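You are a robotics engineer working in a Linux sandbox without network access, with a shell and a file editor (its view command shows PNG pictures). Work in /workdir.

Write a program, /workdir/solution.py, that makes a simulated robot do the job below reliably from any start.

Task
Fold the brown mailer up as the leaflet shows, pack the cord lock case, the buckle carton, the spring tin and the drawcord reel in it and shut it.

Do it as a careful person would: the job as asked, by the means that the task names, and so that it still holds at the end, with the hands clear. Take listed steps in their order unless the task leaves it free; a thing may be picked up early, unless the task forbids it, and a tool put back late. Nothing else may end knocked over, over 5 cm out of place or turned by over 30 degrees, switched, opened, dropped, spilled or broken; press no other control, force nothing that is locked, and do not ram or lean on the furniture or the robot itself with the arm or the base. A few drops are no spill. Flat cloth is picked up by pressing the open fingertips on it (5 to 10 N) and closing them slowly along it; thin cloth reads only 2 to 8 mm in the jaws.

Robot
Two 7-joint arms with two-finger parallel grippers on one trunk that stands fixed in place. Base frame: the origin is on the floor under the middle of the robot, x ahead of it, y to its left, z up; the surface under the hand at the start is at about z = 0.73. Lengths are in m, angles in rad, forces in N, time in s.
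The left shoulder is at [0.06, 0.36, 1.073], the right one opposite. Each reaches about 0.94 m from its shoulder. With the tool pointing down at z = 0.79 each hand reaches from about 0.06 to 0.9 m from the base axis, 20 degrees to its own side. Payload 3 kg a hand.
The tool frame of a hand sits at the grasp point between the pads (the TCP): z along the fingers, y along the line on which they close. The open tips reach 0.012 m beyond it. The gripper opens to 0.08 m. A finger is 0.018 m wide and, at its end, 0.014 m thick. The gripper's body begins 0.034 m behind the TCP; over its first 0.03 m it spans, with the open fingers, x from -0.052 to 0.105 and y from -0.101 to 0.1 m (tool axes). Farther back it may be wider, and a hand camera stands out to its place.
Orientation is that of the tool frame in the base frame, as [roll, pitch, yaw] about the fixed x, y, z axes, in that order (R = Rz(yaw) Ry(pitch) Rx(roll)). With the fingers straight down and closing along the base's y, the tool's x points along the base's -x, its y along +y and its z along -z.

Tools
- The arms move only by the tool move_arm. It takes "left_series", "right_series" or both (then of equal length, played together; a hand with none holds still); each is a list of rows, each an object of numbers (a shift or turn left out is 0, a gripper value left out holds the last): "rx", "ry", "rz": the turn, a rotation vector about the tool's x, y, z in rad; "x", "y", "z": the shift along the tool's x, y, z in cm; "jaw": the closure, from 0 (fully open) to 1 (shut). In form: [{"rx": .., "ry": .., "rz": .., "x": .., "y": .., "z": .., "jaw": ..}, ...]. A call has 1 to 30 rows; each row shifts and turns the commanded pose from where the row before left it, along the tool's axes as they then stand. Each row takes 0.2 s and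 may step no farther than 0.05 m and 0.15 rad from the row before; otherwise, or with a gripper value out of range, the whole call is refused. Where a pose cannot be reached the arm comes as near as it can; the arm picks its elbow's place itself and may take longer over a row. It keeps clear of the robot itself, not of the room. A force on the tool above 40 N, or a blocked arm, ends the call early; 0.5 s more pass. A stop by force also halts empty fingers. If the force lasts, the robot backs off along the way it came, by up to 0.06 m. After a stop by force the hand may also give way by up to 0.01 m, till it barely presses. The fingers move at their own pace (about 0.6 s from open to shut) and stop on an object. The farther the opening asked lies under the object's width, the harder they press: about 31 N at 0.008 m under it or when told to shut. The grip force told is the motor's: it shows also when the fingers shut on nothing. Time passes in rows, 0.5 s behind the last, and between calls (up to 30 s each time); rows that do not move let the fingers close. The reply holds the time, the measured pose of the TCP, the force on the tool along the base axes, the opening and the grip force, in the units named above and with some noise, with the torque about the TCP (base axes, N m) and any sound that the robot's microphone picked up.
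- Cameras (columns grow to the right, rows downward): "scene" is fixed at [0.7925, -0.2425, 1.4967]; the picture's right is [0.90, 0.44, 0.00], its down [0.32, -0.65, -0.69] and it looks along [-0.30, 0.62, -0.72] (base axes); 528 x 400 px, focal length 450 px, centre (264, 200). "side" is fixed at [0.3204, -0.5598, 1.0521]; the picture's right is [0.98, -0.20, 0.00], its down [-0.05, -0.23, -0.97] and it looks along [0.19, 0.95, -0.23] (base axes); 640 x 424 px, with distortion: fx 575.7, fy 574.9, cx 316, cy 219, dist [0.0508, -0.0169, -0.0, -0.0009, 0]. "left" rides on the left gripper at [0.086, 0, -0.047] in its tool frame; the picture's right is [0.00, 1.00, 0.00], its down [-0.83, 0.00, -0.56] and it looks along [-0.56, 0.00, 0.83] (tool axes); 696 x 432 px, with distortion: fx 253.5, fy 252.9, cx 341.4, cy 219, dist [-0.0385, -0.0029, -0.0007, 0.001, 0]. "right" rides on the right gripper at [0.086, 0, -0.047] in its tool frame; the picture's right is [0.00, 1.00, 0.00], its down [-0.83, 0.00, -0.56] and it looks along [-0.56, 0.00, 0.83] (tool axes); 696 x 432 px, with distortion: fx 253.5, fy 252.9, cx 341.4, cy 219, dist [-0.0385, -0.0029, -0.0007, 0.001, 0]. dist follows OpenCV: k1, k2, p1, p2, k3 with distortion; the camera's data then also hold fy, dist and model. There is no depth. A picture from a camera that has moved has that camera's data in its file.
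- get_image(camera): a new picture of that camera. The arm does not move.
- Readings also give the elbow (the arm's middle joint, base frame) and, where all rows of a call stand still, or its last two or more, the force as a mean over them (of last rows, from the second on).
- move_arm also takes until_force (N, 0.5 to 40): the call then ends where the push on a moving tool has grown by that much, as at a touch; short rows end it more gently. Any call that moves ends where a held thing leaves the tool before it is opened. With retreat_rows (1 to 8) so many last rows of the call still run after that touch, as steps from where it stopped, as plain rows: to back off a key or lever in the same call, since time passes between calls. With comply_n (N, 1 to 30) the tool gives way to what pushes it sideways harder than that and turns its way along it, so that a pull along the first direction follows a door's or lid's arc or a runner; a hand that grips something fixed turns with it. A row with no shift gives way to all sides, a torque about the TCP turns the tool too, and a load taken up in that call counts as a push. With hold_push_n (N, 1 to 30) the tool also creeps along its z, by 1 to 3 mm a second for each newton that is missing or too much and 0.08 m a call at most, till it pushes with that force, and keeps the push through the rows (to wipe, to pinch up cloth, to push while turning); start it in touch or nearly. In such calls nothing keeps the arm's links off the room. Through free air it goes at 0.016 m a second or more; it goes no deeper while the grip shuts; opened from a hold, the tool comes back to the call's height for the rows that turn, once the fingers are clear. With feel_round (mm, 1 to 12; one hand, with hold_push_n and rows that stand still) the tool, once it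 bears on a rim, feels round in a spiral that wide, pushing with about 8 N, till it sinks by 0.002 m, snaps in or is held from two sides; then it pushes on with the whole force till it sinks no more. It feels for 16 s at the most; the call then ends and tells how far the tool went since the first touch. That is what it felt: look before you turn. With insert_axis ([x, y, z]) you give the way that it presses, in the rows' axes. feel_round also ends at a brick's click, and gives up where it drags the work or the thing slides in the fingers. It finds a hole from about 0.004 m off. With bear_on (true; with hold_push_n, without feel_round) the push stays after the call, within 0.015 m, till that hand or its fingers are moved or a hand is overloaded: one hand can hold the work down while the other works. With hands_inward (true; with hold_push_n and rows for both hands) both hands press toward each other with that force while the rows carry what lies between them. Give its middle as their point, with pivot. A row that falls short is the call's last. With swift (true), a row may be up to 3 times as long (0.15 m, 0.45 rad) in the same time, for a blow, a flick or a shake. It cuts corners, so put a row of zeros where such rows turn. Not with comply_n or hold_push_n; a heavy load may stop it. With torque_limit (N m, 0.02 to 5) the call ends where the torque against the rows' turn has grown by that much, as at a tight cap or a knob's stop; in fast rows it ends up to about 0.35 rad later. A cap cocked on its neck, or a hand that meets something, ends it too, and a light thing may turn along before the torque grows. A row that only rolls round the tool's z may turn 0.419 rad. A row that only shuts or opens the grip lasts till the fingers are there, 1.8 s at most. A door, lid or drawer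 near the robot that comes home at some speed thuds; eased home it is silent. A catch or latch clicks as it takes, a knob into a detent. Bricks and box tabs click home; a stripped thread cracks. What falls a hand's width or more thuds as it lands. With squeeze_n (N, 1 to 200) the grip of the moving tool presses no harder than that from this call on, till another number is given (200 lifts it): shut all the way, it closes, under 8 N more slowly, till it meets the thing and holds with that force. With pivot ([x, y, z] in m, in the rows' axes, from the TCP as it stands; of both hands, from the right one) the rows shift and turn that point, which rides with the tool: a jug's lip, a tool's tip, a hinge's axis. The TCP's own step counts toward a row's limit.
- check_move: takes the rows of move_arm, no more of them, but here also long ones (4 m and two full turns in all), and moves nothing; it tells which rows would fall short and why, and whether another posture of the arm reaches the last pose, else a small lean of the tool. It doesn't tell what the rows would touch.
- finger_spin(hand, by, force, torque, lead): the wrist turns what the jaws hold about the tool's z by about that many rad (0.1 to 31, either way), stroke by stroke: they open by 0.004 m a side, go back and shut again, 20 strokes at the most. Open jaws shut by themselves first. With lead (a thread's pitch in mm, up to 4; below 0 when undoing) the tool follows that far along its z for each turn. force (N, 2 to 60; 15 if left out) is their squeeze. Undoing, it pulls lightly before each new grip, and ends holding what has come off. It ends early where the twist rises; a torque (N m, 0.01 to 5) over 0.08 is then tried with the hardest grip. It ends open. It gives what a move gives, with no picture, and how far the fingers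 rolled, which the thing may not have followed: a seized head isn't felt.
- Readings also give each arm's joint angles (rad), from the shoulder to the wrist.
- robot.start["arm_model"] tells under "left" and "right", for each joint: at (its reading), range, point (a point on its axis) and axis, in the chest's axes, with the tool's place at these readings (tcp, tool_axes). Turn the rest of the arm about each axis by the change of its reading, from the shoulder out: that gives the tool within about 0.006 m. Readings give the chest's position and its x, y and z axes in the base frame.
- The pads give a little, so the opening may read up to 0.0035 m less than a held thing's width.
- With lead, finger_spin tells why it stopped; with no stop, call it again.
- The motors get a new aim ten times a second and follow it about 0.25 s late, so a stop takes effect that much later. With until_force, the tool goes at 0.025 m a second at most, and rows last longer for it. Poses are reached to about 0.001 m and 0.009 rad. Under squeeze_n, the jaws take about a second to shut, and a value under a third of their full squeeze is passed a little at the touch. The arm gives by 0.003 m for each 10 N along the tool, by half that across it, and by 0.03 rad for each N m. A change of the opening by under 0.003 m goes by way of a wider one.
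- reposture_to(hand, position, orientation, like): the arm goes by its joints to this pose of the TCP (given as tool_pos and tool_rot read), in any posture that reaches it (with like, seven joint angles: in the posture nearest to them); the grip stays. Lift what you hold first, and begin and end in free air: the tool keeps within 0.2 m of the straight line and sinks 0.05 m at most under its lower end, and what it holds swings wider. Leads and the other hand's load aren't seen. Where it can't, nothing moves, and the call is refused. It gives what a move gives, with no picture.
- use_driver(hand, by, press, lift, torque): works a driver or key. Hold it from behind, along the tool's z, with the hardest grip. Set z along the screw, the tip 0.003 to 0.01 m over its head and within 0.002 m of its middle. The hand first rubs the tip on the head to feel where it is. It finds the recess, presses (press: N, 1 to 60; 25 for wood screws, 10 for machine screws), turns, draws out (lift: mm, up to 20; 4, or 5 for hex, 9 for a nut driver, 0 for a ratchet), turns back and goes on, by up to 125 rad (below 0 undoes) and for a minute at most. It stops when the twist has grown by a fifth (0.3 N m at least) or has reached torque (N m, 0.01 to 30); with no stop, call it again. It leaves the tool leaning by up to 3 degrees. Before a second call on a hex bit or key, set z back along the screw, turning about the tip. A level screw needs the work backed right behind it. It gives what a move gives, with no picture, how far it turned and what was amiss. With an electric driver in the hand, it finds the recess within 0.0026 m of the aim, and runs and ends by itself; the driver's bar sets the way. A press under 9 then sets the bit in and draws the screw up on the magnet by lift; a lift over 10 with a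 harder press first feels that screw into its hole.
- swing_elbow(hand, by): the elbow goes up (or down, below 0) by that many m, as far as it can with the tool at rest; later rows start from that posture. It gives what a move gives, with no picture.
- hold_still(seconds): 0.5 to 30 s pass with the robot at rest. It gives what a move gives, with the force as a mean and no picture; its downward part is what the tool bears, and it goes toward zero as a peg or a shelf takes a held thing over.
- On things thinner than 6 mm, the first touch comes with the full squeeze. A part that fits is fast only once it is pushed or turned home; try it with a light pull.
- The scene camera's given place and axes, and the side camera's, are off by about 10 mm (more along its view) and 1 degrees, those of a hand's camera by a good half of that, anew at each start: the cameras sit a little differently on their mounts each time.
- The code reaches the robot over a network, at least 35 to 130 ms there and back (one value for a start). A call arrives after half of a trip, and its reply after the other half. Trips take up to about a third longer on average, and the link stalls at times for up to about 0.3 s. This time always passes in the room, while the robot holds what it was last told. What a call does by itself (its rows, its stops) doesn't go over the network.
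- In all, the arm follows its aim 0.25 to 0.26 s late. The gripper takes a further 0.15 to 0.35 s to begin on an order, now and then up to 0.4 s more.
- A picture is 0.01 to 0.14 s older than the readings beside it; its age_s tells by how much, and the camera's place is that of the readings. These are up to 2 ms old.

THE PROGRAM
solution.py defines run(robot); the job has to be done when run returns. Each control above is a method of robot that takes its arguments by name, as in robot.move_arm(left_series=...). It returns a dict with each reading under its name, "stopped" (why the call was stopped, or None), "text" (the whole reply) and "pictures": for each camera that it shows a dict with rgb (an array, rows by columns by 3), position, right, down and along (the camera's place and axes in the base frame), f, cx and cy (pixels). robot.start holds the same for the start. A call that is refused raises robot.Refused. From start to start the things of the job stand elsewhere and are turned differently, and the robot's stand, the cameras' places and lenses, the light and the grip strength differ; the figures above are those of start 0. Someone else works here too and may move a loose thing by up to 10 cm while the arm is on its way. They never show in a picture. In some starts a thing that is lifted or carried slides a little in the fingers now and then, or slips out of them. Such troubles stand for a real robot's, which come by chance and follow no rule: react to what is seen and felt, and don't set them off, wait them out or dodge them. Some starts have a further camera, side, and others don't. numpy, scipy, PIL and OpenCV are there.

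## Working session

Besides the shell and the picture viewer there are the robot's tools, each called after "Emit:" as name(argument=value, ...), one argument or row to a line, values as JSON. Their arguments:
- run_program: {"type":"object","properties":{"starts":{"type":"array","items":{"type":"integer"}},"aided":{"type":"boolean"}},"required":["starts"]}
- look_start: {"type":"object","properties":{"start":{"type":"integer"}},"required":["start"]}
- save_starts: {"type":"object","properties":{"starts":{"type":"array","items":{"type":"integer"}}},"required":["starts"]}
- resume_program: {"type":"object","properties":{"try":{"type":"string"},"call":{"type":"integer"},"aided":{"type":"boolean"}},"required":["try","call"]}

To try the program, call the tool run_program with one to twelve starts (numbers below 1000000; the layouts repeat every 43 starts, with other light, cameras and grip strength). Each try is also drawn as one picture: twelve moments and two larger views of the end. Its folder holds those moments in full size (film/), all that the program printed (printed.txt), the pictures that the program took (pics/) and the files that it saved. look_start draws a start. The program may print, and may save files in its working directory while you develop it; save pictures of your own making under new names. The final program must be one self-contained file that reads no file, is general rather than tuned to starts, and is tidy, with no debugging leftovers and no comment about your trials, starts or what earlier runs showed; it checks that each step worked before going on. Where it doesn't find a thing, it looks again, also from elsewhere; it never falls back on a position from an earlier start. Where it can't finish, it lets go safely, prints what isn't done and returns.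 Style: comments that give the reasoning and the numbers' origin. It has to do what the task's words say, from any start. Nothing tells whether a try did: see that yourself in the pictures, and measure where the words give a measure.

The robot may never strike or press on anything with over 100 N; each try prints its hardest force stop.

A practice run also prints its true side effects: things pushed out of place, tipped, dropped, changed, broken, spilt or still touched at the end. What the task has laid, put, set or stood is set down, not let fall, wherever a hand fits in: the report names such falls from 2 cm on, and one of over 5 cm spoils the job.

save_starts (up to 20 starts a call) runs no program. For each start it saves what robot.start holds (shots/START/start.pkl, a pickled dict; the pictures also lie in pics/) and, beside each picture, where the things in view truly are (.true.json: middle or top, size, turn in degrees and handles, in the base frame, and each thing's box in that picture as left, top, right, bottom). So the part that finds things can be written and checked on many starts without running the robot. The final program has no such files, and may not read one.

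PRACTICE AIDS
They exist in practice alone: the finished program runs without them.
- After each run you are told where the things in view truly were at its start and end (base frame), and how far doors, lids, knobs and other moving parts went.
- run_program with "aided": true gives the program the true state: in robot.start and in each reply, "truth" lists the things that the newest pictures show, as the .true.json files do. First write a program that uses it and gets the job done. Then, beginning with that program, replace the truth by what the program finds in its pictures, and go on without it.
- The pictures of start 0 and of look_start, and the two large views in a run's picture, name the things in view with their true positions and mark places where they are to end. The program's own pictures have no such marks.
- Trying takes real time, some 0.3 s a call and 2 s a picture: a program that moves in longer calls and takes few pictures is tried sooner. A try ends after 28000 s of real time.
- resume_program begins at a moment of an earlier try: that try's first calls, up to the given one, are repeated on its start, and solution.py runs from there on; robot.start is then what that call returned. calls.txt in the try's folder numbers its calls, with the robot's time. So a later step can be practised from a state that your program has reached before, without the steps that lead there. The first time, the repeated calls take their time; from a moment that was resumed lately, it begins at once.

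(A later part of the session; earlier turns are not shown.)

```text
truly, at the end (base frame, m): brown mailer middle [0.481, 0.033, 0.731], turned -87.0 degrees; cord lock case middle [0.594, 0.366, 0.741], turned 161.0 degrees; brown mailer inside top [0.485, 0.033, 0.733], turned -87.0 degrees; buckle carton middle [0.485, 0.321, 0.74], turned 0.0 degrees; spring tin middle [0.689, 0.253, 0.74], turned -149.0 degrees; drawcord reel middle [0.462, 0.468, 0.74], turned 38.0 degrees; brown mailer tuck flap middle [0.572, 0.037, 0.919], turned to 0.6 degrees (shut 90.0, open 0.0); brown mailer left lid wing middle [0.555, 0.14, 0.842], turned to -1.2 degrees (shut 90.0, open 0.0); brown mailer right lid wing middle [0.564, -0.067, 0.842], turned to 0.3 degrees (shut 90.0, open 0.0); brown mailer lid middle [0.559, 0.037, 0.841], turned to 3.1 degrees (shut 90.0, open 0.0); brown mailer right inner wall middle [0.486, -0.073, 0.798], turned to 65.4 degrees (shut 90.0, open 0.0); brown mailer right wall top middle [0.488, -0.097, 0.78], turned to 32.0 degrees (shut 90.0, open 0.0); brown mailer left inner wall middle [0.474, 0.199, 0.79], turned to 0.7 degrees (shut 90.0, open 0.0); brown mailer right front ear middle [0.439, -0.068, 0.766], turned to 67.8 degrees (shut 90.0, open 0.0); brown mailer right back ear middle [0.524, -0.061, 0.764], turned to 76.6 degrees (shut 90.0, open 0.0); brown mailer right outer wall middle [0.487, -0.079, 0.754], turned to 51.1 degrees (shut 90.0, open 0.0)
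truly, parts that move: brown mailer right back ear turns from 90 (shut) to 0 (open) degrees: 0 at the start, -1.7 to 143.4 on the way, 76.6 at the end; brown mailer back wall turns from 90 (shut) to 0 (open) degrees: -0 at the start, -0.1 to 135.6 on the way, 77.1 at the end; brown mailer right outer wall turns from 90 (shut) to 0 (open) degrees: -0 at the start, -0.9 to 93.7 on the way, 51.1 at the end; brown mailer right wall top turns from 90 (shut) to 0 (open) degrees: 0 at the start, -1.1 to 91.2 on the way, 32 at the end; brown mailer right lid wing turns from 90 (shut) to 0 (open) degrees: 0 at the start, 0 to 0.4 on the way, 0.3 at the end; brown mailer right inner wall turns from 90 (shut) to 0 (open) degrees: 0 at the start, 0 to 111.7 on the way, 65.4 at the end; brown mailer lid turns from 90 (shut) to 0 (open) degrees: -0 at the start, -0 to 11 on the way, 3.1 at the end; brown mailer right front ear turns from 90 (shut) to 0 (open) degrees: -0 at the start, -0 to 98 on the way, 67.8 at the end
]
[278]     roll_right:1722 l [-74  52 153] e [-0.1  2.2  4.5] F [-0.2  1.7  8.9] w 2.5 | rbe=76? B=87 rO=51? rP=35? rI=63? L=5 rfe=68? F=64? lbe=81 lO=38 lfe=67 M(1,-2,1) y-0 t0 q [ 1.1  0.4 -0.8  2.3  1.5  0.9  0.8]
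[279]    swing r cost 3.2 [ 0.5 -0.1  0.1  2.3  0.   0.9  0.6] 
[280] LOOK r 1.00 err(0.2,0.6) 0.4 lbe73(-8) lfe73(+6) rbe73(-4) rfe73(+5) rO47(-4) rP51(+16) rI52(-11)
[281]     approach:881 r [116 -22 102] e [ 2.7  0.3 -0.6] F [0.9 0.3 0.7] w 79.8 | rbe=84 B=87? rO=46 rP=35 rI=63 L=4 rfe=67 F=64? lbe=82 lO=38? lfe=67? M(-0,-1,2) y-0 t0 q [ 0.5  0.3  0.1  2.4 -0.   0.4  0.6]
[282]     push_curled:1620 r [ 57 -22  64] e [-1.3 -0.  -1.6] F [ 1.6 -0.2 -0.9] w 80.1 | rbe=89 B=88 rO=89 rP=36 rI=64 L=4 rfe=90 F=64 lbe=82? lO=38? lfe=67? M(-0,-1,2) y-0 t0 q [ 0.6  0.5  0.1  2.3 -0.1  0.4  0.7]
[283]     push_curled:1621 r [ 72 -22  47] e [1.3 0.8 1.5] F [ 0.5 -0.1  3.3] w 59.7 | rbe=88 B=88? rO=81 rP=20 rI=92 L=4 rfe=85 F=64 lbe=82? lO=38? lfe=67? M(-0,-1,1) y-0 t0 q [ 0.6  0.5  0.   2.3 -0.1  0.3  0.7]
[284]     seat_wall:1641 r [ 87 -22  34] e [-9.1  2.6  9.1] F [-15.3   1.7  13. ] w 56.6 | rbe=89 B=87 rO=84 rP=8 rI=106 L=4 rfe=86 F=64 lbe=82? lO=38? lfe=67? M(6,-1,1) y2 t0 q [ 0.6  0.5  0.1  2.3 -0.1  0.3  0.6]
[285]     seat_wall:1642 r [ 78 -20  42] e [0. 0. 0.] F [-18.4   1.   15.8] w 56.6 | rbe=89 B=87 rO=84 rP=8 rI=107 L=4 rfe=86 F=64 lbe=82? lO=38? lfe=67? M(6,-1,1) y2 t0 q [ 0.6  0.5  0.1  2.3 -0.1  0.3  0.6]
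rolling in the right wall: the right hand fell short
[286]     release:896 l [-116   51  210] e [-0.5 -0.1  0.3] F [0.3 0.4 0.5] w 50.4 | rbe=89 B=82 rO=87 rP=7 rI=112 L=4? rfe=88 F=64 lbe=82? lO=38? lfe=67? M(15,-4,1) y3 t0 q [ 1.2  0.2 -0.9  2.4  1.3  0.9  0.9]
[287]     let_go:905 l [-116   51  290] e [0.6 0.6 0.7] F [-0.3 -0.2  0.1] w 50.4 | rbe=89 B=82 rO=88 rP=12 rI=111 L=3 rfe=88 F=64 lbe=82? lO=38? lfe=67? M(18,-5,2) y3 t1 q [ 1.1 -0.  -0.7  2.2 -0.   0.9  2. ]
[288]     release:896 r [ 79 -20 117] e [10.4  0.5 -8.6] F [ 0.1 -0.3 -0.3] w 66.9 | rbe=77 B=77 rO=51 rP=32 rI=65 L=3 rfe=68 F=64 lbe=82? lO=38? lfe=67? M(-1,-3,1) y1 t0 q [ 0.6  0.3  0.1  2.4 -0.   0.5  0.6]
[289]     let_go:905 r [ 79 -20 290] e [  2.    2.3 -11.8] F [-0.3 -0.3 -0.5] w 66.9 | rbe=77 B=77? rO=51 rP=32 rI=65 L=3 rfe=68 F=64? lbe=82? lO=38? lfe=67? M(-1,-3,1) y1 t0 q [ 0.6 -0.   0.1  2.3 -0.   0.9  0.6]
Not done: rolling in the right wall
[289] === end t=594 real 905 rbe=77 B=77? rO=51 rP=32 rI=65 L=3 rfe=68 F=64? lbe=82? lO=38? lfe=67? M(0,-4,1) y1 t0

start 18: the program ran to its end; ended at 161 s after 84 calls; force stops 0; side effects: none; picture: runs/053_start18/film.png
truly, at the start (base frame, m): brown mailer middle [0.334, 0.074, 0.731], turned -91.0 degrees; cord lock case middle [0.643, 0.242, 0.741], turned -78.0 degrees; brown mailer inside top [0.338, 0.074, 0.733], turned -91.0 degrees; buckle carton middle [0.492, 0.298, 0.74], turned -152.0 degrees; spring tin middle [0.603, 0.522, 0.74], turned -121.0 degrees; drawcord reel middle [0.393, 0.359, 0.74], turned -154.0 degrees; brown mailer lid middle [0.501, 0.072, 0.731], turned to -0.0 degrees (shut 90.0, open 0.0); brown mailer back wall middle [0.418, 0.073, 0.731], turned to -0.0 degrees (shut 90.0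, open 0.0); brown mailer left lid wing middle [0.503, 0.175, 0.731], turned to 0.0 degrees (shut 90.0, open 0.0); brown mailer tuck flap middle [0.58, 0.071, 0.731], turned to -0.0 degrees (shut 90.0, open 0.0); brown mailer right lid wing middle [0.501, -0.031, 0.731], turned to 0.0 degrees (shut 90.0, open 0.0); brown mailer left back ear middle [0.418, 0.187, 0.731], turned to 0.0 degrees (shut 90.0, open 0.0); brown mailer right back ear middle [0.416, -0.042, 0.731], turned to 0.0 degrees (shut 90.0, open 0.0); brown mailer left outer wall middle [0.335, 0.196, 0.731], turned to -0.0 degrees (shut 90.0, open 0.0); brown mailer left inner wall middle [0.335, 0.26, 0.731], turned to 0.0 degrees (shut 90.0, open 0.0); brown mailer right outer wall middle [0.332, -0.049, 0.731], turned to -0.0 degrees (shut 90.0, open 0.0)
truly, at the end (base frame, m): brown mailer middle [0.401, 0.029, 0.75], turned -90.0 degrees; cord lock case middle [0.643, 0.242, 0.741], turned -78.0 degrees; brown mailer inside top [0.405, 0.029, 0.751], turned -90.0 degrees; buckle carton middle [0.492, 0.298, 0.74], turned -152.0 degrees; spring tin middle [0.605, 0.422, 0.74], turned -106.0 degrees; drawcord reel middle [0.393, 0.359, 0.74], turned -154.0 degrees; brown mailer right front ear middle [0.339, -0.086, 0.795], turned to 0.0 degrees (shut 90.0, open 0.0); brown mailer left front ear middle [0.338, 0.143, 0.795], turned to 0.0 degrees (shut 90.0, open 0.0); brown mailer left inner wall middle [0.401, 0.215, 0.751], turned to -0.0 degrees (shut 90.0, open 0.0); brown mailer right inner wall middle [0.401, -0.158, 0.75], turned to -0.0 degrees (shut 90.0, open 0.0); brown mailer right wall top middle [0.401, -0.126, 0.75], turned to -0.0 degrees (shut 90.0, open 0.0); brown mailer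 left wall top middle [0.401, 0.184, 0.75], turned to -0.0 degrees (shut 90.0, open 0.0); brown mailer right outer wall middle [0.401, -0.094, 0.75], turned to -0.1 degrees (shut 90.0, open 0.0); liner ring middle [0.425, -0.265, 0.75], turned -90.0 degrees; brown mailer left outer wall middle [0.401, 0.151, 0.75], turned to 0.1 degrees (shut 90.0, open 0.0); brown mailer right back ear middle [0.481, -0.086, 0.732], turned to 0.1 degrees (shut 90.0, open 0.0)
truly, parts that move: brown mailer lid turns from 90 (shut) to 0 (open) degrees: -0 at the start, -0 to 4.7 on the way, 4.7 at the end; brown mailer back wall turns from 90 (shut) to 0 (open) degrees: -0 at the start, -0.1 to 23.5 on the way, 19.2 at the end; brown mailer left lid wing turns from 90 (shut) to 0 (open) degrees: 0 at the start, 0 to 0.5 on the way, 0.5 at the end; brown mailer tuck flap turns from 90 (shut) to 0 (open) degrees: -0 at the start, -0 to 0.2 on the way, 0.2 at the end; brown mailer right lid wing turns from 90 (shut) to 0 (open) degrees: 0 at the start, 0 to 0 on the way, 0 at the end; brown mailer left back ear turns from 90 (shut) to 0 (open) degrees: 0 at the start, 0 to 0.3 on the way, 0.3 at the end; brown mailer right back ear turns from 90 (shut) to 0 (open) degrees: 0 at the start, 0 to 0.1 on the way, 0.1 at the end; brown mailer left outer wall turns from 90 (shut) to 0 (open) degrees: -0 at the start, -0 to 0.3 on the way, 0.1 at the end
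.6 -0.6  0.7 -0.2] 
[63] LOOK r 0.98 err(-0.4,-0.2) -0.2 
[64]     approach:881 r [ 55 -97  87] e [ 0.3 -1.  -0.9] F [0.2 0.  0.1] w 44.2 | F=53 M(0,0,2) y0 t0 q [ 2.2  0.5 -1.1  2.7 -0.6 -0.   0.2]
[65]     pinch:1298 r [ 55 -77  45] e [ 0.  -0.1 -0. ] F [ 1.2 -0.9  0. ] w 44.2 | F=53 M(0,0,2) y0 t0 q [ 2.   0.6 -1.   2.7 -0.6 -0.2  0.2]
[66]     pinch:1299 r [ 55 -77  45] e [-0.1 -0.1 -0.1] F [-0.2  1.7  0.2] w 2.5 | F=63 M(0,0,2) y0 t0 q [ 2.   0.6 -1.   2.7 -0.6 -0.2  0.2]
[67]     tip_up_base:1383 r [ 55 -51 104] e [0. 2. 1.] F [ 0.6  1.7 -0.8] w 2.6 | L=5 B=24 F=49 M(0,10,32) y0 t28 q [ 1.2  0.2 -0.4  2.6 -0.5  0.2 -0.2]
[68] NOTE ['the left forearm leant on something, up to 44 N']
[68] STOP stopped in row 7 (left hand): the arm was blocked; the commanded pose is now the measured one
[68]     tip_up_base:1384 l [-179  161   80] e [0. 0. 0.] F [0.3 0.1 0.5] w 69.8 | L=5? B=24? F=50 M(-1,9,33) y0 t28 q [-0.5  0.5  0.7  2.3  0.3  0.3 -1.7]
bending the back crease: stopped in row 7 (left hand): the arm was blocked; the commanded pose is now the measured one
[69]     release:896 l [-205  161  149] e [-0.6 -0.8  0.3] F [-0.1  0.5 -0.1] w 80.1 | L=5? B=23 F=50 M(-1,10,33) y0 t28 q [-0.7  0.3  0.9  2.4  0.4  0.5 -1.8]
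[70]     let_go:905 l [-205  161  200] e [-1.3  0.  -0.1] F [-0.4 -0.5 -0.3] w 80.1 | L=5? B=23 F=50 M(-1,9,33) y0 t28 q [-0.5  0.2  0.7  2.3 -0.2  0.7 -1.2]
[71]     release:896 r [ 54 -62 178] e [-0.4 -0.1 -0.4] F [0.3 0.2 0.3] w 50.1 | L=5? B=19 F=49 M(0,-1,20) y0 t20 q [ 1.2 -0.1 -0.4  2.7 -0.5  0.4 -0.3]
[72]     let_go:905 r [ 54 -62 200] e [0.4 0.5 0.1] F [-0.7 -0.2 -0.1] w 50.1 | L=5? B=19? F=49 M(0,-1,20) y0 t20 q [ 1.3 -0.1 -0.4  2.6 -0.1  0.6 -0.6]
[73]    swing l cost 0.3 [ 0.2 -0.3  0.1  2.5  0.   1.  -1.3] 
[74]    swing r cost 0.3 [ 0.5 -0.2 -0.1  2.4 -0.   1.  -1.1] 
[76] LOOK lr 0.58 err(-0.4,0.8) -0.2 F53(+4)
bending the back crease: the mailer does not look as it should
[77]    swing l cost 0.2 [ 0.2 -0.3  0.1  2.5  0.   1.  -1.3] 
[78]    swing r cost 0.2 [ 0.5 -0.2 -0.1  2.4 -0.   1.  -1.1] 
[80] LOOK lr 0.56 err(-0.4,0.8) -0.2 F53(+4)
bending the back crease: the mailer does not look as it should
[81]    swing l cost 0.2 [ 0.2 -0.3  0.1  2.5  0.   1.  -1.3] 
[82]    swing r cost 0.2 [ 0.5 -0.2 -0.1  2.4 -0.   1.  -1.1] 
[84] LOOK lr 0.56 err(-0.4,0.8) -0.2 F53(+4)
bending the back crease: the mailer does not look as it should
Not done: bending the back crease
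[84] === end t=161 real 215 L=5? B=19? F=49? M(1,-89,20) y0 t20

start 22: the program ran to its end; ended at 715 s after 361 calls; force stops 1, the hardest at 40 N; side effects: none; picture: runs/053_start22/film.png
truly, at the start (base frame, m): brown mailer middle [0.48, 0.083, 0.731], turned -106.0 degrees; cord lock case middle [0.631, 0.322, 0.741], turned 156.0 degrees; brown mailer inside top [0.484, 0.082, 0.733], turned -106.0 degrees; buckle carton middle [0.76, 0.282, 0.74], turned -96.0 degrees; spring tin middle [0.462, 0.352, 0.74], turned 161.0 degrees; drawcord reel middle [0.635, 0.397, 0.74], turned -175.0 degrees; brown mailer back wall middle [0.561, 0.059, 0.731], turned to -0.0 degrees (shut 90.0, open 0.0); brown mailer right outer wall middle [0.445, -0.034, 0.731], turned to -0.0 degrees (shut 90.0, open 0.0); brown mailer right back ear middle [0.527, -0.05, 0.731], turned to 0.0 degrees (shut 90.0, open 0.0); brown mailer front wall middle [0.399, 0.107, 0.731], turned to 0.0 degrees (shut 90.0, open 0.0); brown mailer right wall top middle [0.436, -0.065, 0.731], turned to 0.0 degrees (shut 90.0, open 0.0); brown mailer right front ear middle [0.368, -0.003, 0.731], turned to -0.0 degrees (shut 90.0, open 0.0); brown mailer right inner wall middle [0.427, -0.096, 0.731], turned to 0.0 degrees (shut 90.0, open 0.0); brown mailer lid middle [0.64, 0.036, 0.731], turned to -0.0 degrees (shut 90.0, open 0.0); brown mailer left outer wall middle [0.514, 0.201, 0.731], turned to -0.0 degrees (shut 90.0, open 0.0); brown mailer right lid wing middle [0.612, -0.063, 0.731], turned to 0.0 degrees (shut 90.0, open 0.0)
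truly, at the end (base frame, m): brown mailer middle [0.488, 0.041, 0.731], turned -86.0 degrees; cord lock case middle [0.515, 0.063, 0.744], turned 93.0 degrees; brown mailer inside top [0.492, 0.041, 0.733], turned -86.0 degrees; buckle carton middle [0.468, 0.001, 0.743], turned -87.0 degrees; spring tin middle [0.518, -0.004, 0.743], turned 170.0 degrees; drawcord reel middle [0.462, 0.072, 0.743], turned -171.0 degrees; brown mailer left wall top middle [0.482, 0.131, 0.79], turned to 89.0 degrees (shut 90.0, open 0.0); brown mailer right wall top middle [0.494, -0.05, 0.789], turned to 91.4 degrees (shut 90.0, open 0.0); brown mailer left lid wing middle [0.489, 0.121, 0.767], turned to 94.6 degrees (shut 90.0, open 0.0); brown mailer left outer wall middle [0.482, 0.134, 0.761], turned to 89.5 degrees (shut 90.0, open 0.0); brown mailer left back ear middle [0.516, 0.133, 0.761], turned to 89.4 degrees (shut 90.0, open 0.0); brown mailer left inner wall middle [0.482, 0.127, 0.761], turned to 90.3 degrees (shut 90.0, open 0.0); brown mailer left front ear middle [0.45, 0.128, 0.76], turned to 89.5 degrees (shut 90.0, open 0.0); brown mailer right lid wing middle [0.5, -0.039, 0.767], turned to 94.8 degrees (shut 90.0, open 0.0); brown mailer right outer wall middle [0.494, -0.053, 0.761], turned to 89.5 degrees (shut 90.0, open 0.0); brown mailer right front ear middle [0.462, -0.052, 0.76], turned to 89.5 degrees (shut 90.0, open 0.0)
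truly, parts that move: brown mailer back wall turns from 90 (shut) to 0 (open) degrees: -0 at the start, -0 to 134.8 on the way, 84.3 at the end; brown mailer right outer wall turns from 90 (shut) to 0 (open) degrees: -0 at the start, -1.1 to 93.9 on the way, 89.5 at the end; brown mailer right back ear turns from 90 (shut) to 0 (open) degrees: 0 at the start, -0.8 to 144.4 on the way, 89.5 at the end; brown mailer front wall turns from 90 (shut) to 0 (open) degrees: 0 at the start, 0 to 124.2 on the way, 88.3 at the end; brown mailer right wall top turns from 90 (shut) to 0 (open) degrees: 0 at the start, -1.1 to 93.8 on the way, 91.4 at the end; brown mailer right front ear turns from 90 (shut) to 0 (open) degrees: -0 at the start, -0 to 98.6 on the way, 89.5 at the end; brown mailer right inner wall turns from 90 (shut) to 0 (open) degrees: 0 at the start, 0 to 106.3 on the way, 87.9 at the end; brown mailer lid turns from 90 (shut) to 0 (open) degrees: -0 at the start, -0.3 to 96.4 on the way, 96.4 at the end
  0.7  1.1] 
[346] LOOK l 0.99 err(-1.1,0.1) -0.4 L87(-9) rP88(-3) rI92(+4)
[347]     approach:881 l [-151   -1  102] e [-1.   0.4  0.9] F [ 0.2  0.3 -0.1] w 75.4 | B=84 rO=90? rbe=90? F=88 rP=91? rfe=90? rI=88? L=96 lO=90 rW=95? lI=90 lfe=90 lbe=89 lP=89 lW=95 T=82 M(1,-0,1) y0 t0 q [-0.   0.5 -0.   2.4  1.6  1.4  0.2]
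[348]     hold_ledge:1757 l [-101   -1   72] e [1.  0.6 0.1] F [-0.5 -0.2  0. ] w 75.4 | B=84 rO=90? rbe=90? F=88 rP=91? rfe=90? rI=88? L=96 lO=90 rW=95? lI=90 lfe=90 lbe=89 lP=89 lW=95 T=82 M(1,-0,1) y0 t0 q [0.  0.6 0.  2.4 1.7 1.3 0.2]
[349]     hold_ledge:1758 l [-101   -1   64] e [1.6 0.8 7.3] F [ 0.1 -4.  25.4] w 75.6 | B=84 rO=90? rbe=90? F=88 rP=91? rfe=90? rI=88? L=96 lO=90 rW=95? lI=90 lfe=90 lbe=90 lP=89 lW=95 T=82 M(1,-0,1) y0 t0 q [0.  0.6 0.  2.4 1.7 1.3 0.2]
[350]    swing r cost 0.2 [ 0.9  0.2 -0.1  2.2  0.   0.7 -0.9] 
[351] LOOK r 0.99 err(-1.9,-0.1) -0.4 L87(-9) rP88(-3) rI92(+4)
[352]     approach:881 r [  0 -35 122] e [-0.3 -1.3  1.3] F [-0.6 -0.2  0.7] w 0.2 | B=84? rO=90? rbe=90? F=88 rP=91 rfe=90? rI=88? L=96 lO=90 rW=95? lI=90 lfe=90 lbe=90 lP=89 lW=95 T=82 M(2,0,1) y0 t0 q [ 0.8  0.4 -0.   2.2  0.   0.6 -0.8]
[353]     shut_lid:1861 r [  0 -35  72] e [-0.5 -1.   0.2] F [-0.4 -0.3  0.4] w 0.2 | B=84? rO=90? rbe=90? F=88 rP=91? rfe=90? rI=88? L=96 lO=90 rW=95 lI=90 lfe=90 lbe=90 lP=89 lW=95 T=82 M(2,0,1) y0 t0 q [ 0.8  0.5 -0.   2.2  0.   0.5 -0.9]
[355]     shut_lid:1863 r [  0 -35 200] e [-1.4 -3.4  0.5] F [-0.2 -0.6 -0.2] w 0.2 | B=84 rO=90? rbe=90? F=88 rP=91? rfe=90? rI=88? L=96 lO=90 rW=95? lI=90 lfe=90 lbe=90 lP=89 lW=95 T=82 M(2,0,1) y0 t0 q [ 0.8  0.2 -0.   2.2  0.   0.7 -0.8]
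[356]     release:896 l [-160   -1   91] e [-0.5 -1.4  1.2] F [-0.5  0.2 -1. ] w 79.6 | B=84? rO=90? rbe=90? F=88 rP=91 rfe=90? rI=88? L=96 lO=90 rW=95? lI=90 lfe=90 lbe=89 lP=89 lW=95 T=82 M(-3,-1,1) y0 t0 q [-0.   0.5 -0.   2.4  1.5  1.4  0.2]
[357]     shut_lid:1865 l [-160   -1  200] e [-0.1  0.9 -0.7] F [0.1 0.9 0. ] w 79.6 | B=84? rO=90? rbe=90? F=88 rP=91 rfe=90? rI=88? L=96 lO=90 rW=95? lI=90 lfe=90 lbe=89 lP=89 lW=95 T=82 M(-3,-1,1) y0 t0 q [ 0.2 -0.1  0.1  2.6  1.   0.7  1. ]
[358]    swing l cost 0.7 [ 0.2 -0.3  0.1  2.5  0.   1.  -1.3] 
[359]    swing r cost 0.3 [ 0.5 -0.2 -0.1  2.4 -0.   1.  -1.1] 
[361] LOOK lr 1.00 err(-0.5,-0.1) -0.1 L92(-5) B84(-1) rP88(-3) rI92(+4) T90(+8)
[361] === end t=715 real 1138 B=84? rO=90 rbe=90? F=88? rP=91 rfe=90 rI=88? L=96? lO=90 rW=95 lI=90 lfe=90 lbe=89 lP=89 lW=95 T=82? M(1,0,1) y0 t0
```

```bash
cd /workdir; for s in 1 3 4 8 10 14 18 22; do echo "--- $s"; grep -E "===|^[a-zA-Z]|STOP|NOTE|room" runs/053_start$s/printed.txt | cut -c1-170 | grep -v "=== [0-9]* .*xxx" | awk '{printf "%s\n",$0}' | sed -e 's/real [0-9]*//' | grep -vE "=== (0|1|9|10|11|12) " ; done; cat dev/p.sh
```

```text
--- 1
[14] room 304.0 598.0 762.0 {'x': 420, 'y': 78.0, 'yaw': -90} {'x': 490, 'y': 78.0, 'yaw': -90} {'left': array([ -2.2,  -6.9, -11.2,   0.1,  -0.4,  -0.6]), 'right': array
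[25] === 2 raising the front wall t=49 
[45] === 3 bending the back crease t=97 
[76] === 4 raising the back wall t=155 
[94] === 5 folding in the left ears t=203 
[135] === 6 folding in the right ears t=285 
[174] === 7 rolling in the right wall t=363 
[194] STOP stopped in row 3 (left hand): the arm was blocked (arm near the other arm); the commanded pose is now the measured one
rolling in the right wall: stopped in row 3 (left hand): the arm was blocked (arm near the other arm); the commanded pose is now the measured one
rolling in the right wall: the right inner wall is jammed
rolling in the right wall: the right inner wall is jammed
rolling in the right wall: the right inner wall is jammed
Not done: rolling in the right wall
[273] === end t=569  rbe=76? B=77? rO=51? rP=37 rI=63 rfe=68 F=64? lbe=74 lO=36? lfe=68? M(1,0,1) y1 t0
--- 3
[14] room 206.0 702.0 802.0 {'x': 420, 'y': 182.0, 'yaw': -90} {'x': 490, 'y': 182.0, 'yaw': -90} {'left': array([-2.1,  6.9, 12.2,  0.1,  0. , -0.2]), 'right': array([ 3
[25] === 2 raising the front wall t=48 
[45] === 3 bending the back crease t=95 
[97] === 4 raising the back wall t=196 
[115] === 5 folding in the left ears t=240 
[157] === 6 folding in the right ears t=322 
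[196] === 7 rolling in the right wall t=400 
[226] STOP stopped in row 1 (right hand): the held thing left the tool; the commanded pose is now the measured one
rolling in the right wall: stopped in row 1 (right hand): the held thing left the tool; the commanded pose is now the measured one
[228] STOP stopped in row 4 (right hand): the held thing left the tool; the commanded pose is now the measured one
rolling in the right wall: the right hand fell short
rolling in the right wall: the right hand fell short
rolling in the right wall: the right hand fell short
Not done: rolling in the right wall
[297] === end t=599  rI=63 rP=44 L=4 rbe=80 rO=58 B=79 lbe=75? lO=25? F=65 rfe=73 lfe=67? M(-1,-2,5) y1 t2
--- 4
[14] room 354.0 550.0 810.0 {'x': 420, 'y': 30.0, 'yaw': -90} {'x': 490, 'y': 30.0, 'yaw': -90} {'left': array([ 0.2, -3.2, -5. , -0. , -0.2, -0.2]), 'right': array([-3.9
[22] STOP stopped in row 3 (left hand): the held thing left the tool; the commanded pose is now the measured one
making room: stopped in row 3 (left hand): the held thing left the tool; the commanded pose is now the measured one
[39] === 2 raising the front wall t=64 
[50] NOTE ['the left forearm leant on something, up to 23 N']
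[50] STOP stopped in row 30 (left hand): the arm was blocked (forearm on something outside); the commanded pose is now the measured one
raising the front wall: stopped in row 30 (left hand): the arm was blocked (forearm on something outside); the commanded pose is now the measured one
[51] NOTE ['the left forearm leant on something, up to 18 N']
[51] STOP stopped in row 1 (left hand): the arm was blocked (forearm on something outside); the commanded pose is now the measured one
[52] NOTE ['the left forearm leant on something, up to 4 N']
raising the front wall: the front stands at 1 degrees
[101] === 3 bending the back crease t=182 
bending the back crease: the front stands at 106 degrees
[136] === 4 raising the back wall t=250 
raising the back wall: the back stands at 22 degrees
[167] NOTE ['left hand out of reach, approached as far as the arm can: row 4 (row 4: the arm would meet the other arm; short by 0.009 m and 0.0 rad)']
raising the back wall: the left hand fell short
[168] NOTE ['left hand out of reach, approached as far as the arm can: row 1 (row 1: the arm would meet the other arm; short by 0.005 m and 0.0 rad)']
[185] NOTE ['left hand out of reach, approached as far as the arm can: row 4 (row 4: the arm would meet the other arm; short by 0.011 m and 0.0 rad)']
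raising the back wall: the left hand fell short
[186] NOTE ['left hand out of reach, approached as far as the arm can: row 1 (row 1: the arm would meet the other arm; short by 0.005 m and 0.0 rad)']
[203] NOTE ['left hand out of reach, approached as far as the arm can: row 4 (row 4: the arm would meet the other arm; short by 0.01 m and 0.0 rad)']
raising the back wall: the left hand fell short
[204] NOTE ['left hand out of reach, approached as far as the arm can: row 1 (row 1: the arm would meet the other arm; short by 0.005 m and 0.0 rad)']
Not done: raising the back wall
[206] === end t=376  B=19 F=71 L=98 T=4 M(0,-1,1) y-0 t0
--- 8
[14] room 304.0 600.0 780.0 {'x': 420, 'y': 80.0, 'yaw': -90} {'x': 490, 'y': 80.0, 'yaw': -90} {'left': array([ 1.4,  0.8, -2.1,  0.5, -0.1, -0.5]), 'right': array([-0.6
[14] === 2 raising the front wall t=26 
[30] NOTE ['right hand out of reach, approached as far as the arm can: row 1 (row 1: the arm would meet the other arm; short by 0.026 m and 0.0 rad)']
raising the front wall: the right hand fell short
[33] NOTE ['right hand out of reach, approached as far as the arm can: row 5 (row 5: the arm would meet the other arm; short by 0.022 m and 0.0 rad)']
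raising the front wall: the mailer does not look as it should
[47] NOTE ['the left forearm leant on something, up to 48 N']
[47] STOP stopped in row 1 (left hand): the arm was blocked (forearm on something outside); the commanded pose is now the measured one
[48] NOTE ['the left forearm leant on something, up to 21 N']
[49] NOTE ['the left forearm leant on something, up to 12 N']
raising the front wall: the mailer does not look as it should
[62] NOTE ['the left forearm leant on something, up to 51 N']
[62] STOP stopped in row 1 (left hand): the arm was blocked (forearm on something outside); the commanded pose is now the measured one
[63] NOTE ['the left forearm leant on something, up to 21 N']
[64] NOTE ['the left forearm leant on something, up to 31 N']
[64] STOP stopped in row 2 (left hand): the arm was blocked; the commanded pose is now the measured one
raising the front wall: stopped in row 2 (left hand): the arm was blocked; the commanded pose is now the measured one
[65] NOTE ['the left forearm leant on something, up to 39 N']
[65] STOP stopped in row 6 (left hand): the arm was blocked; the commanded pose is now the measured one
Not done: raising the front wall
[65] === end t=145  F=54 M(-99,-73,2) y-23 t0
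--- 10
[14] room 254.0 550.0 734.0 {'x': np.float64(399.0), 'y': 30.0, 'yaw': -90} {'x': 490, 'y': 30.0, 'yaw': -90} {'left': array([ 4.5, -1.9,  9.5,  0.1, -0.4, -0.2]), 'right
[14] === 2 raising the front wall t=24 
[20] NOTE ['the left forearm leant on something, up to 4 N']
[20] STOP stopped (left hand): the force on the tool passed its limit at 58 N (the readings are from after the stop); the commanded pose is now the measured one
raising the front wall: stopped (left hand): the force on the tool passed its limit at 58 N (the readings are from after the stop); the commanded pose is now the measured
[21] STOP stopped in row 2 (left hand): the arm was blocked (hand on something outside); the commanded pose is now the measured one
[33] NOTE ['the left forearm leant on something, up to 8 N']
[33] STOP stopped (right hand): the force on the tool passed its limit at 40 N (the readings are from after the stop); the commanded pose is now the measured on
raising the front wall: stopped (right hand): the force on the tool passed its limit at 40 N (the readings are from after the stop); the commanded pose is now the measure
[34] STOP stopped in row 1 (left hand): the arm was blocked (hand on something outside); the commanded pose is now the measured one
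[46] STOP stopped (left hand): the arm was blocked (hand on something outside); the commanded pose is now the measured one
raising the front wall: stopped (left hand): the arm was blocked (hand on something outside); the commanded pose is now the measured one
raising the front wall: it found no way there; nothing moved
Not done: raising the front wall
[60] === end t=104   M(1,-1,2) y-0 t0
--- 14
[14] room 306.0 550.0 762.0 {'x': np.float64(405.0), 'y': 30.0, 'yaw': -90} {'x': 490, 'y': 30.0, 'yaw': -90} {'left': array([-1.3, -7.9, 10.2, -0.3,  0.8,  0.9]), 'right
[25] === 2 raising the front wall t=46 
raising the front wall: the front stands at 99 degrees
[49] === 3 bending the back crease t=100 
bending the back crease: the front stands at 109 degrees
[83] === 4 raising the back wall t=162 
[88] STOP stopped in row 4 (right hand): the force on the tool passed its limit at 41 N (the readings are from after the stop); the commanded pose is now the me
[89] STOP stopped in row 4 (right hand): the force on the tool passed its limit at 40 N (the readings are from after the stop); the commanded pose is now the me
[90] STOP stopped in row 4 (right hand): the force on the tool passed its limit at 45 N (the readings are from after the stop); the commanded pose is now the me
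raising the back wall: stopped in row 4 (right hand): the force on the tool passed its limit at 45 N (the readings are from after the stop); the commanded pose is now the
[113] === 5 folding in the left ears t=225 
[154] === 6 folding in the right ears t=308 
[193] === 7 rolling in the right wall t=391 
[211] STOP stopped in row 4 (left hand): the arm was blocked (arm near the other arm); the commanded pose is now the measured one
rolling in the right wall: stopped in row 4 (left hand): the arm was blocked (arm near the other arm); the commanded pose is now the measured one
rolling in the right wall: the right inner wall is jammed
rolling in the right wall: the right inner wall is jammed
rolling in the right wall: the right hand fell short
Not done: rolling in the right wall
[289] === end t=594  rbe=77 B=77? rO=51 rP=32 rI=65 L=3 rfe=68 F=64? lbe=82? lO=38? lfe=67? M(0,-4,1) y1 t0
--- 18
[14] room 256.0 550.0 740.0 {'x': np.float64(399.0), 'y': 30.0, 'yaw': -90} {'x': 490, 'y': 30.0, 'yaw': -90} {'left': array([ 2.4, -1.5,  1.6, -0.9,  0.3, -0.1]), 'right
[25] === 2 raising the front wall t=48 
[45] === 3 bending the back crease t=99 
[68] NOTE ['the left forearm leant on something, up to 44 N']
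[68] STOP stopped in row 7 (left hand): the arm was blocked; the commanded pose is now the measured one
bending the back crease: stopped in row 7 (left hand): the arm was blocked; the commanded pose is now the measured one
bending the back crease: the mailer does not look as it should
bending the back crease: the mailer does not look as it should
bending the back crease: the mailer does not look as it should
Not done: bending the back crease
[84] === end t=161  L=5? B=19? F=49? M(1,-89,20) y0 t20
--- 22
[14] room 354.0 552.0 814.0 {'x': 420, 'y': 32.0, 'yaw': -90} {'x': 490, 'y': 32.0, 'yaw': -90} {'left': array([-4.1,  6.5, 13.8, -0.3, -0.2,  0.3]), 'right': array([-2.7
[14] === 2 raising the front wall t=26 
[34] === 3 bending the back crease t=78 
[64] === 4 raising the back wall t=137 
[82] === 5 folding in the left ears t=184 
[124] === 6 folding in the right ears t=267 
[138] STOP stopped in row 21 (right hand): the force on the tool passed its limit at 40 N (the readings are from after the stop); the commanded pose is now the m
[164] === 7 rolling in the right wall t=348 
[187] NOTE ['heard: click, click']
[192] === 8 rolling in the left wall t=407 
[212] NOTE ['heard: click, click']
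[273] === 13 bending the tuck t=558 
[289] === 14 bending the left wing t=587 
[300] === 15 bending the right wing t=605 
[318] === 16 shutting the lid t=634 
shutting the lid: the lid has not stayed shut
[361] === end t=715  B=84? rO=90 rbe=90? F=88? rP=91 rfe=90 rI=88? L=96? lO=90 rW=95 lI=90 lfe=90 lbe=89 lP=89 lW=95 T=82? M(1,0,1) y0 t0
#!/bin/bash
# p.sh run from to : compact log (no joints, no stale angles)
sed -n "/^\[$2\]/,/^\[$3\]/p" /workdir/runs/$1*/printed.txt | sed -E 's/ q \[.*//; s/ [A-Za-z]+=-?[0-9]+\?//g; s/ +/ /g; s/\[ /[/g'
```

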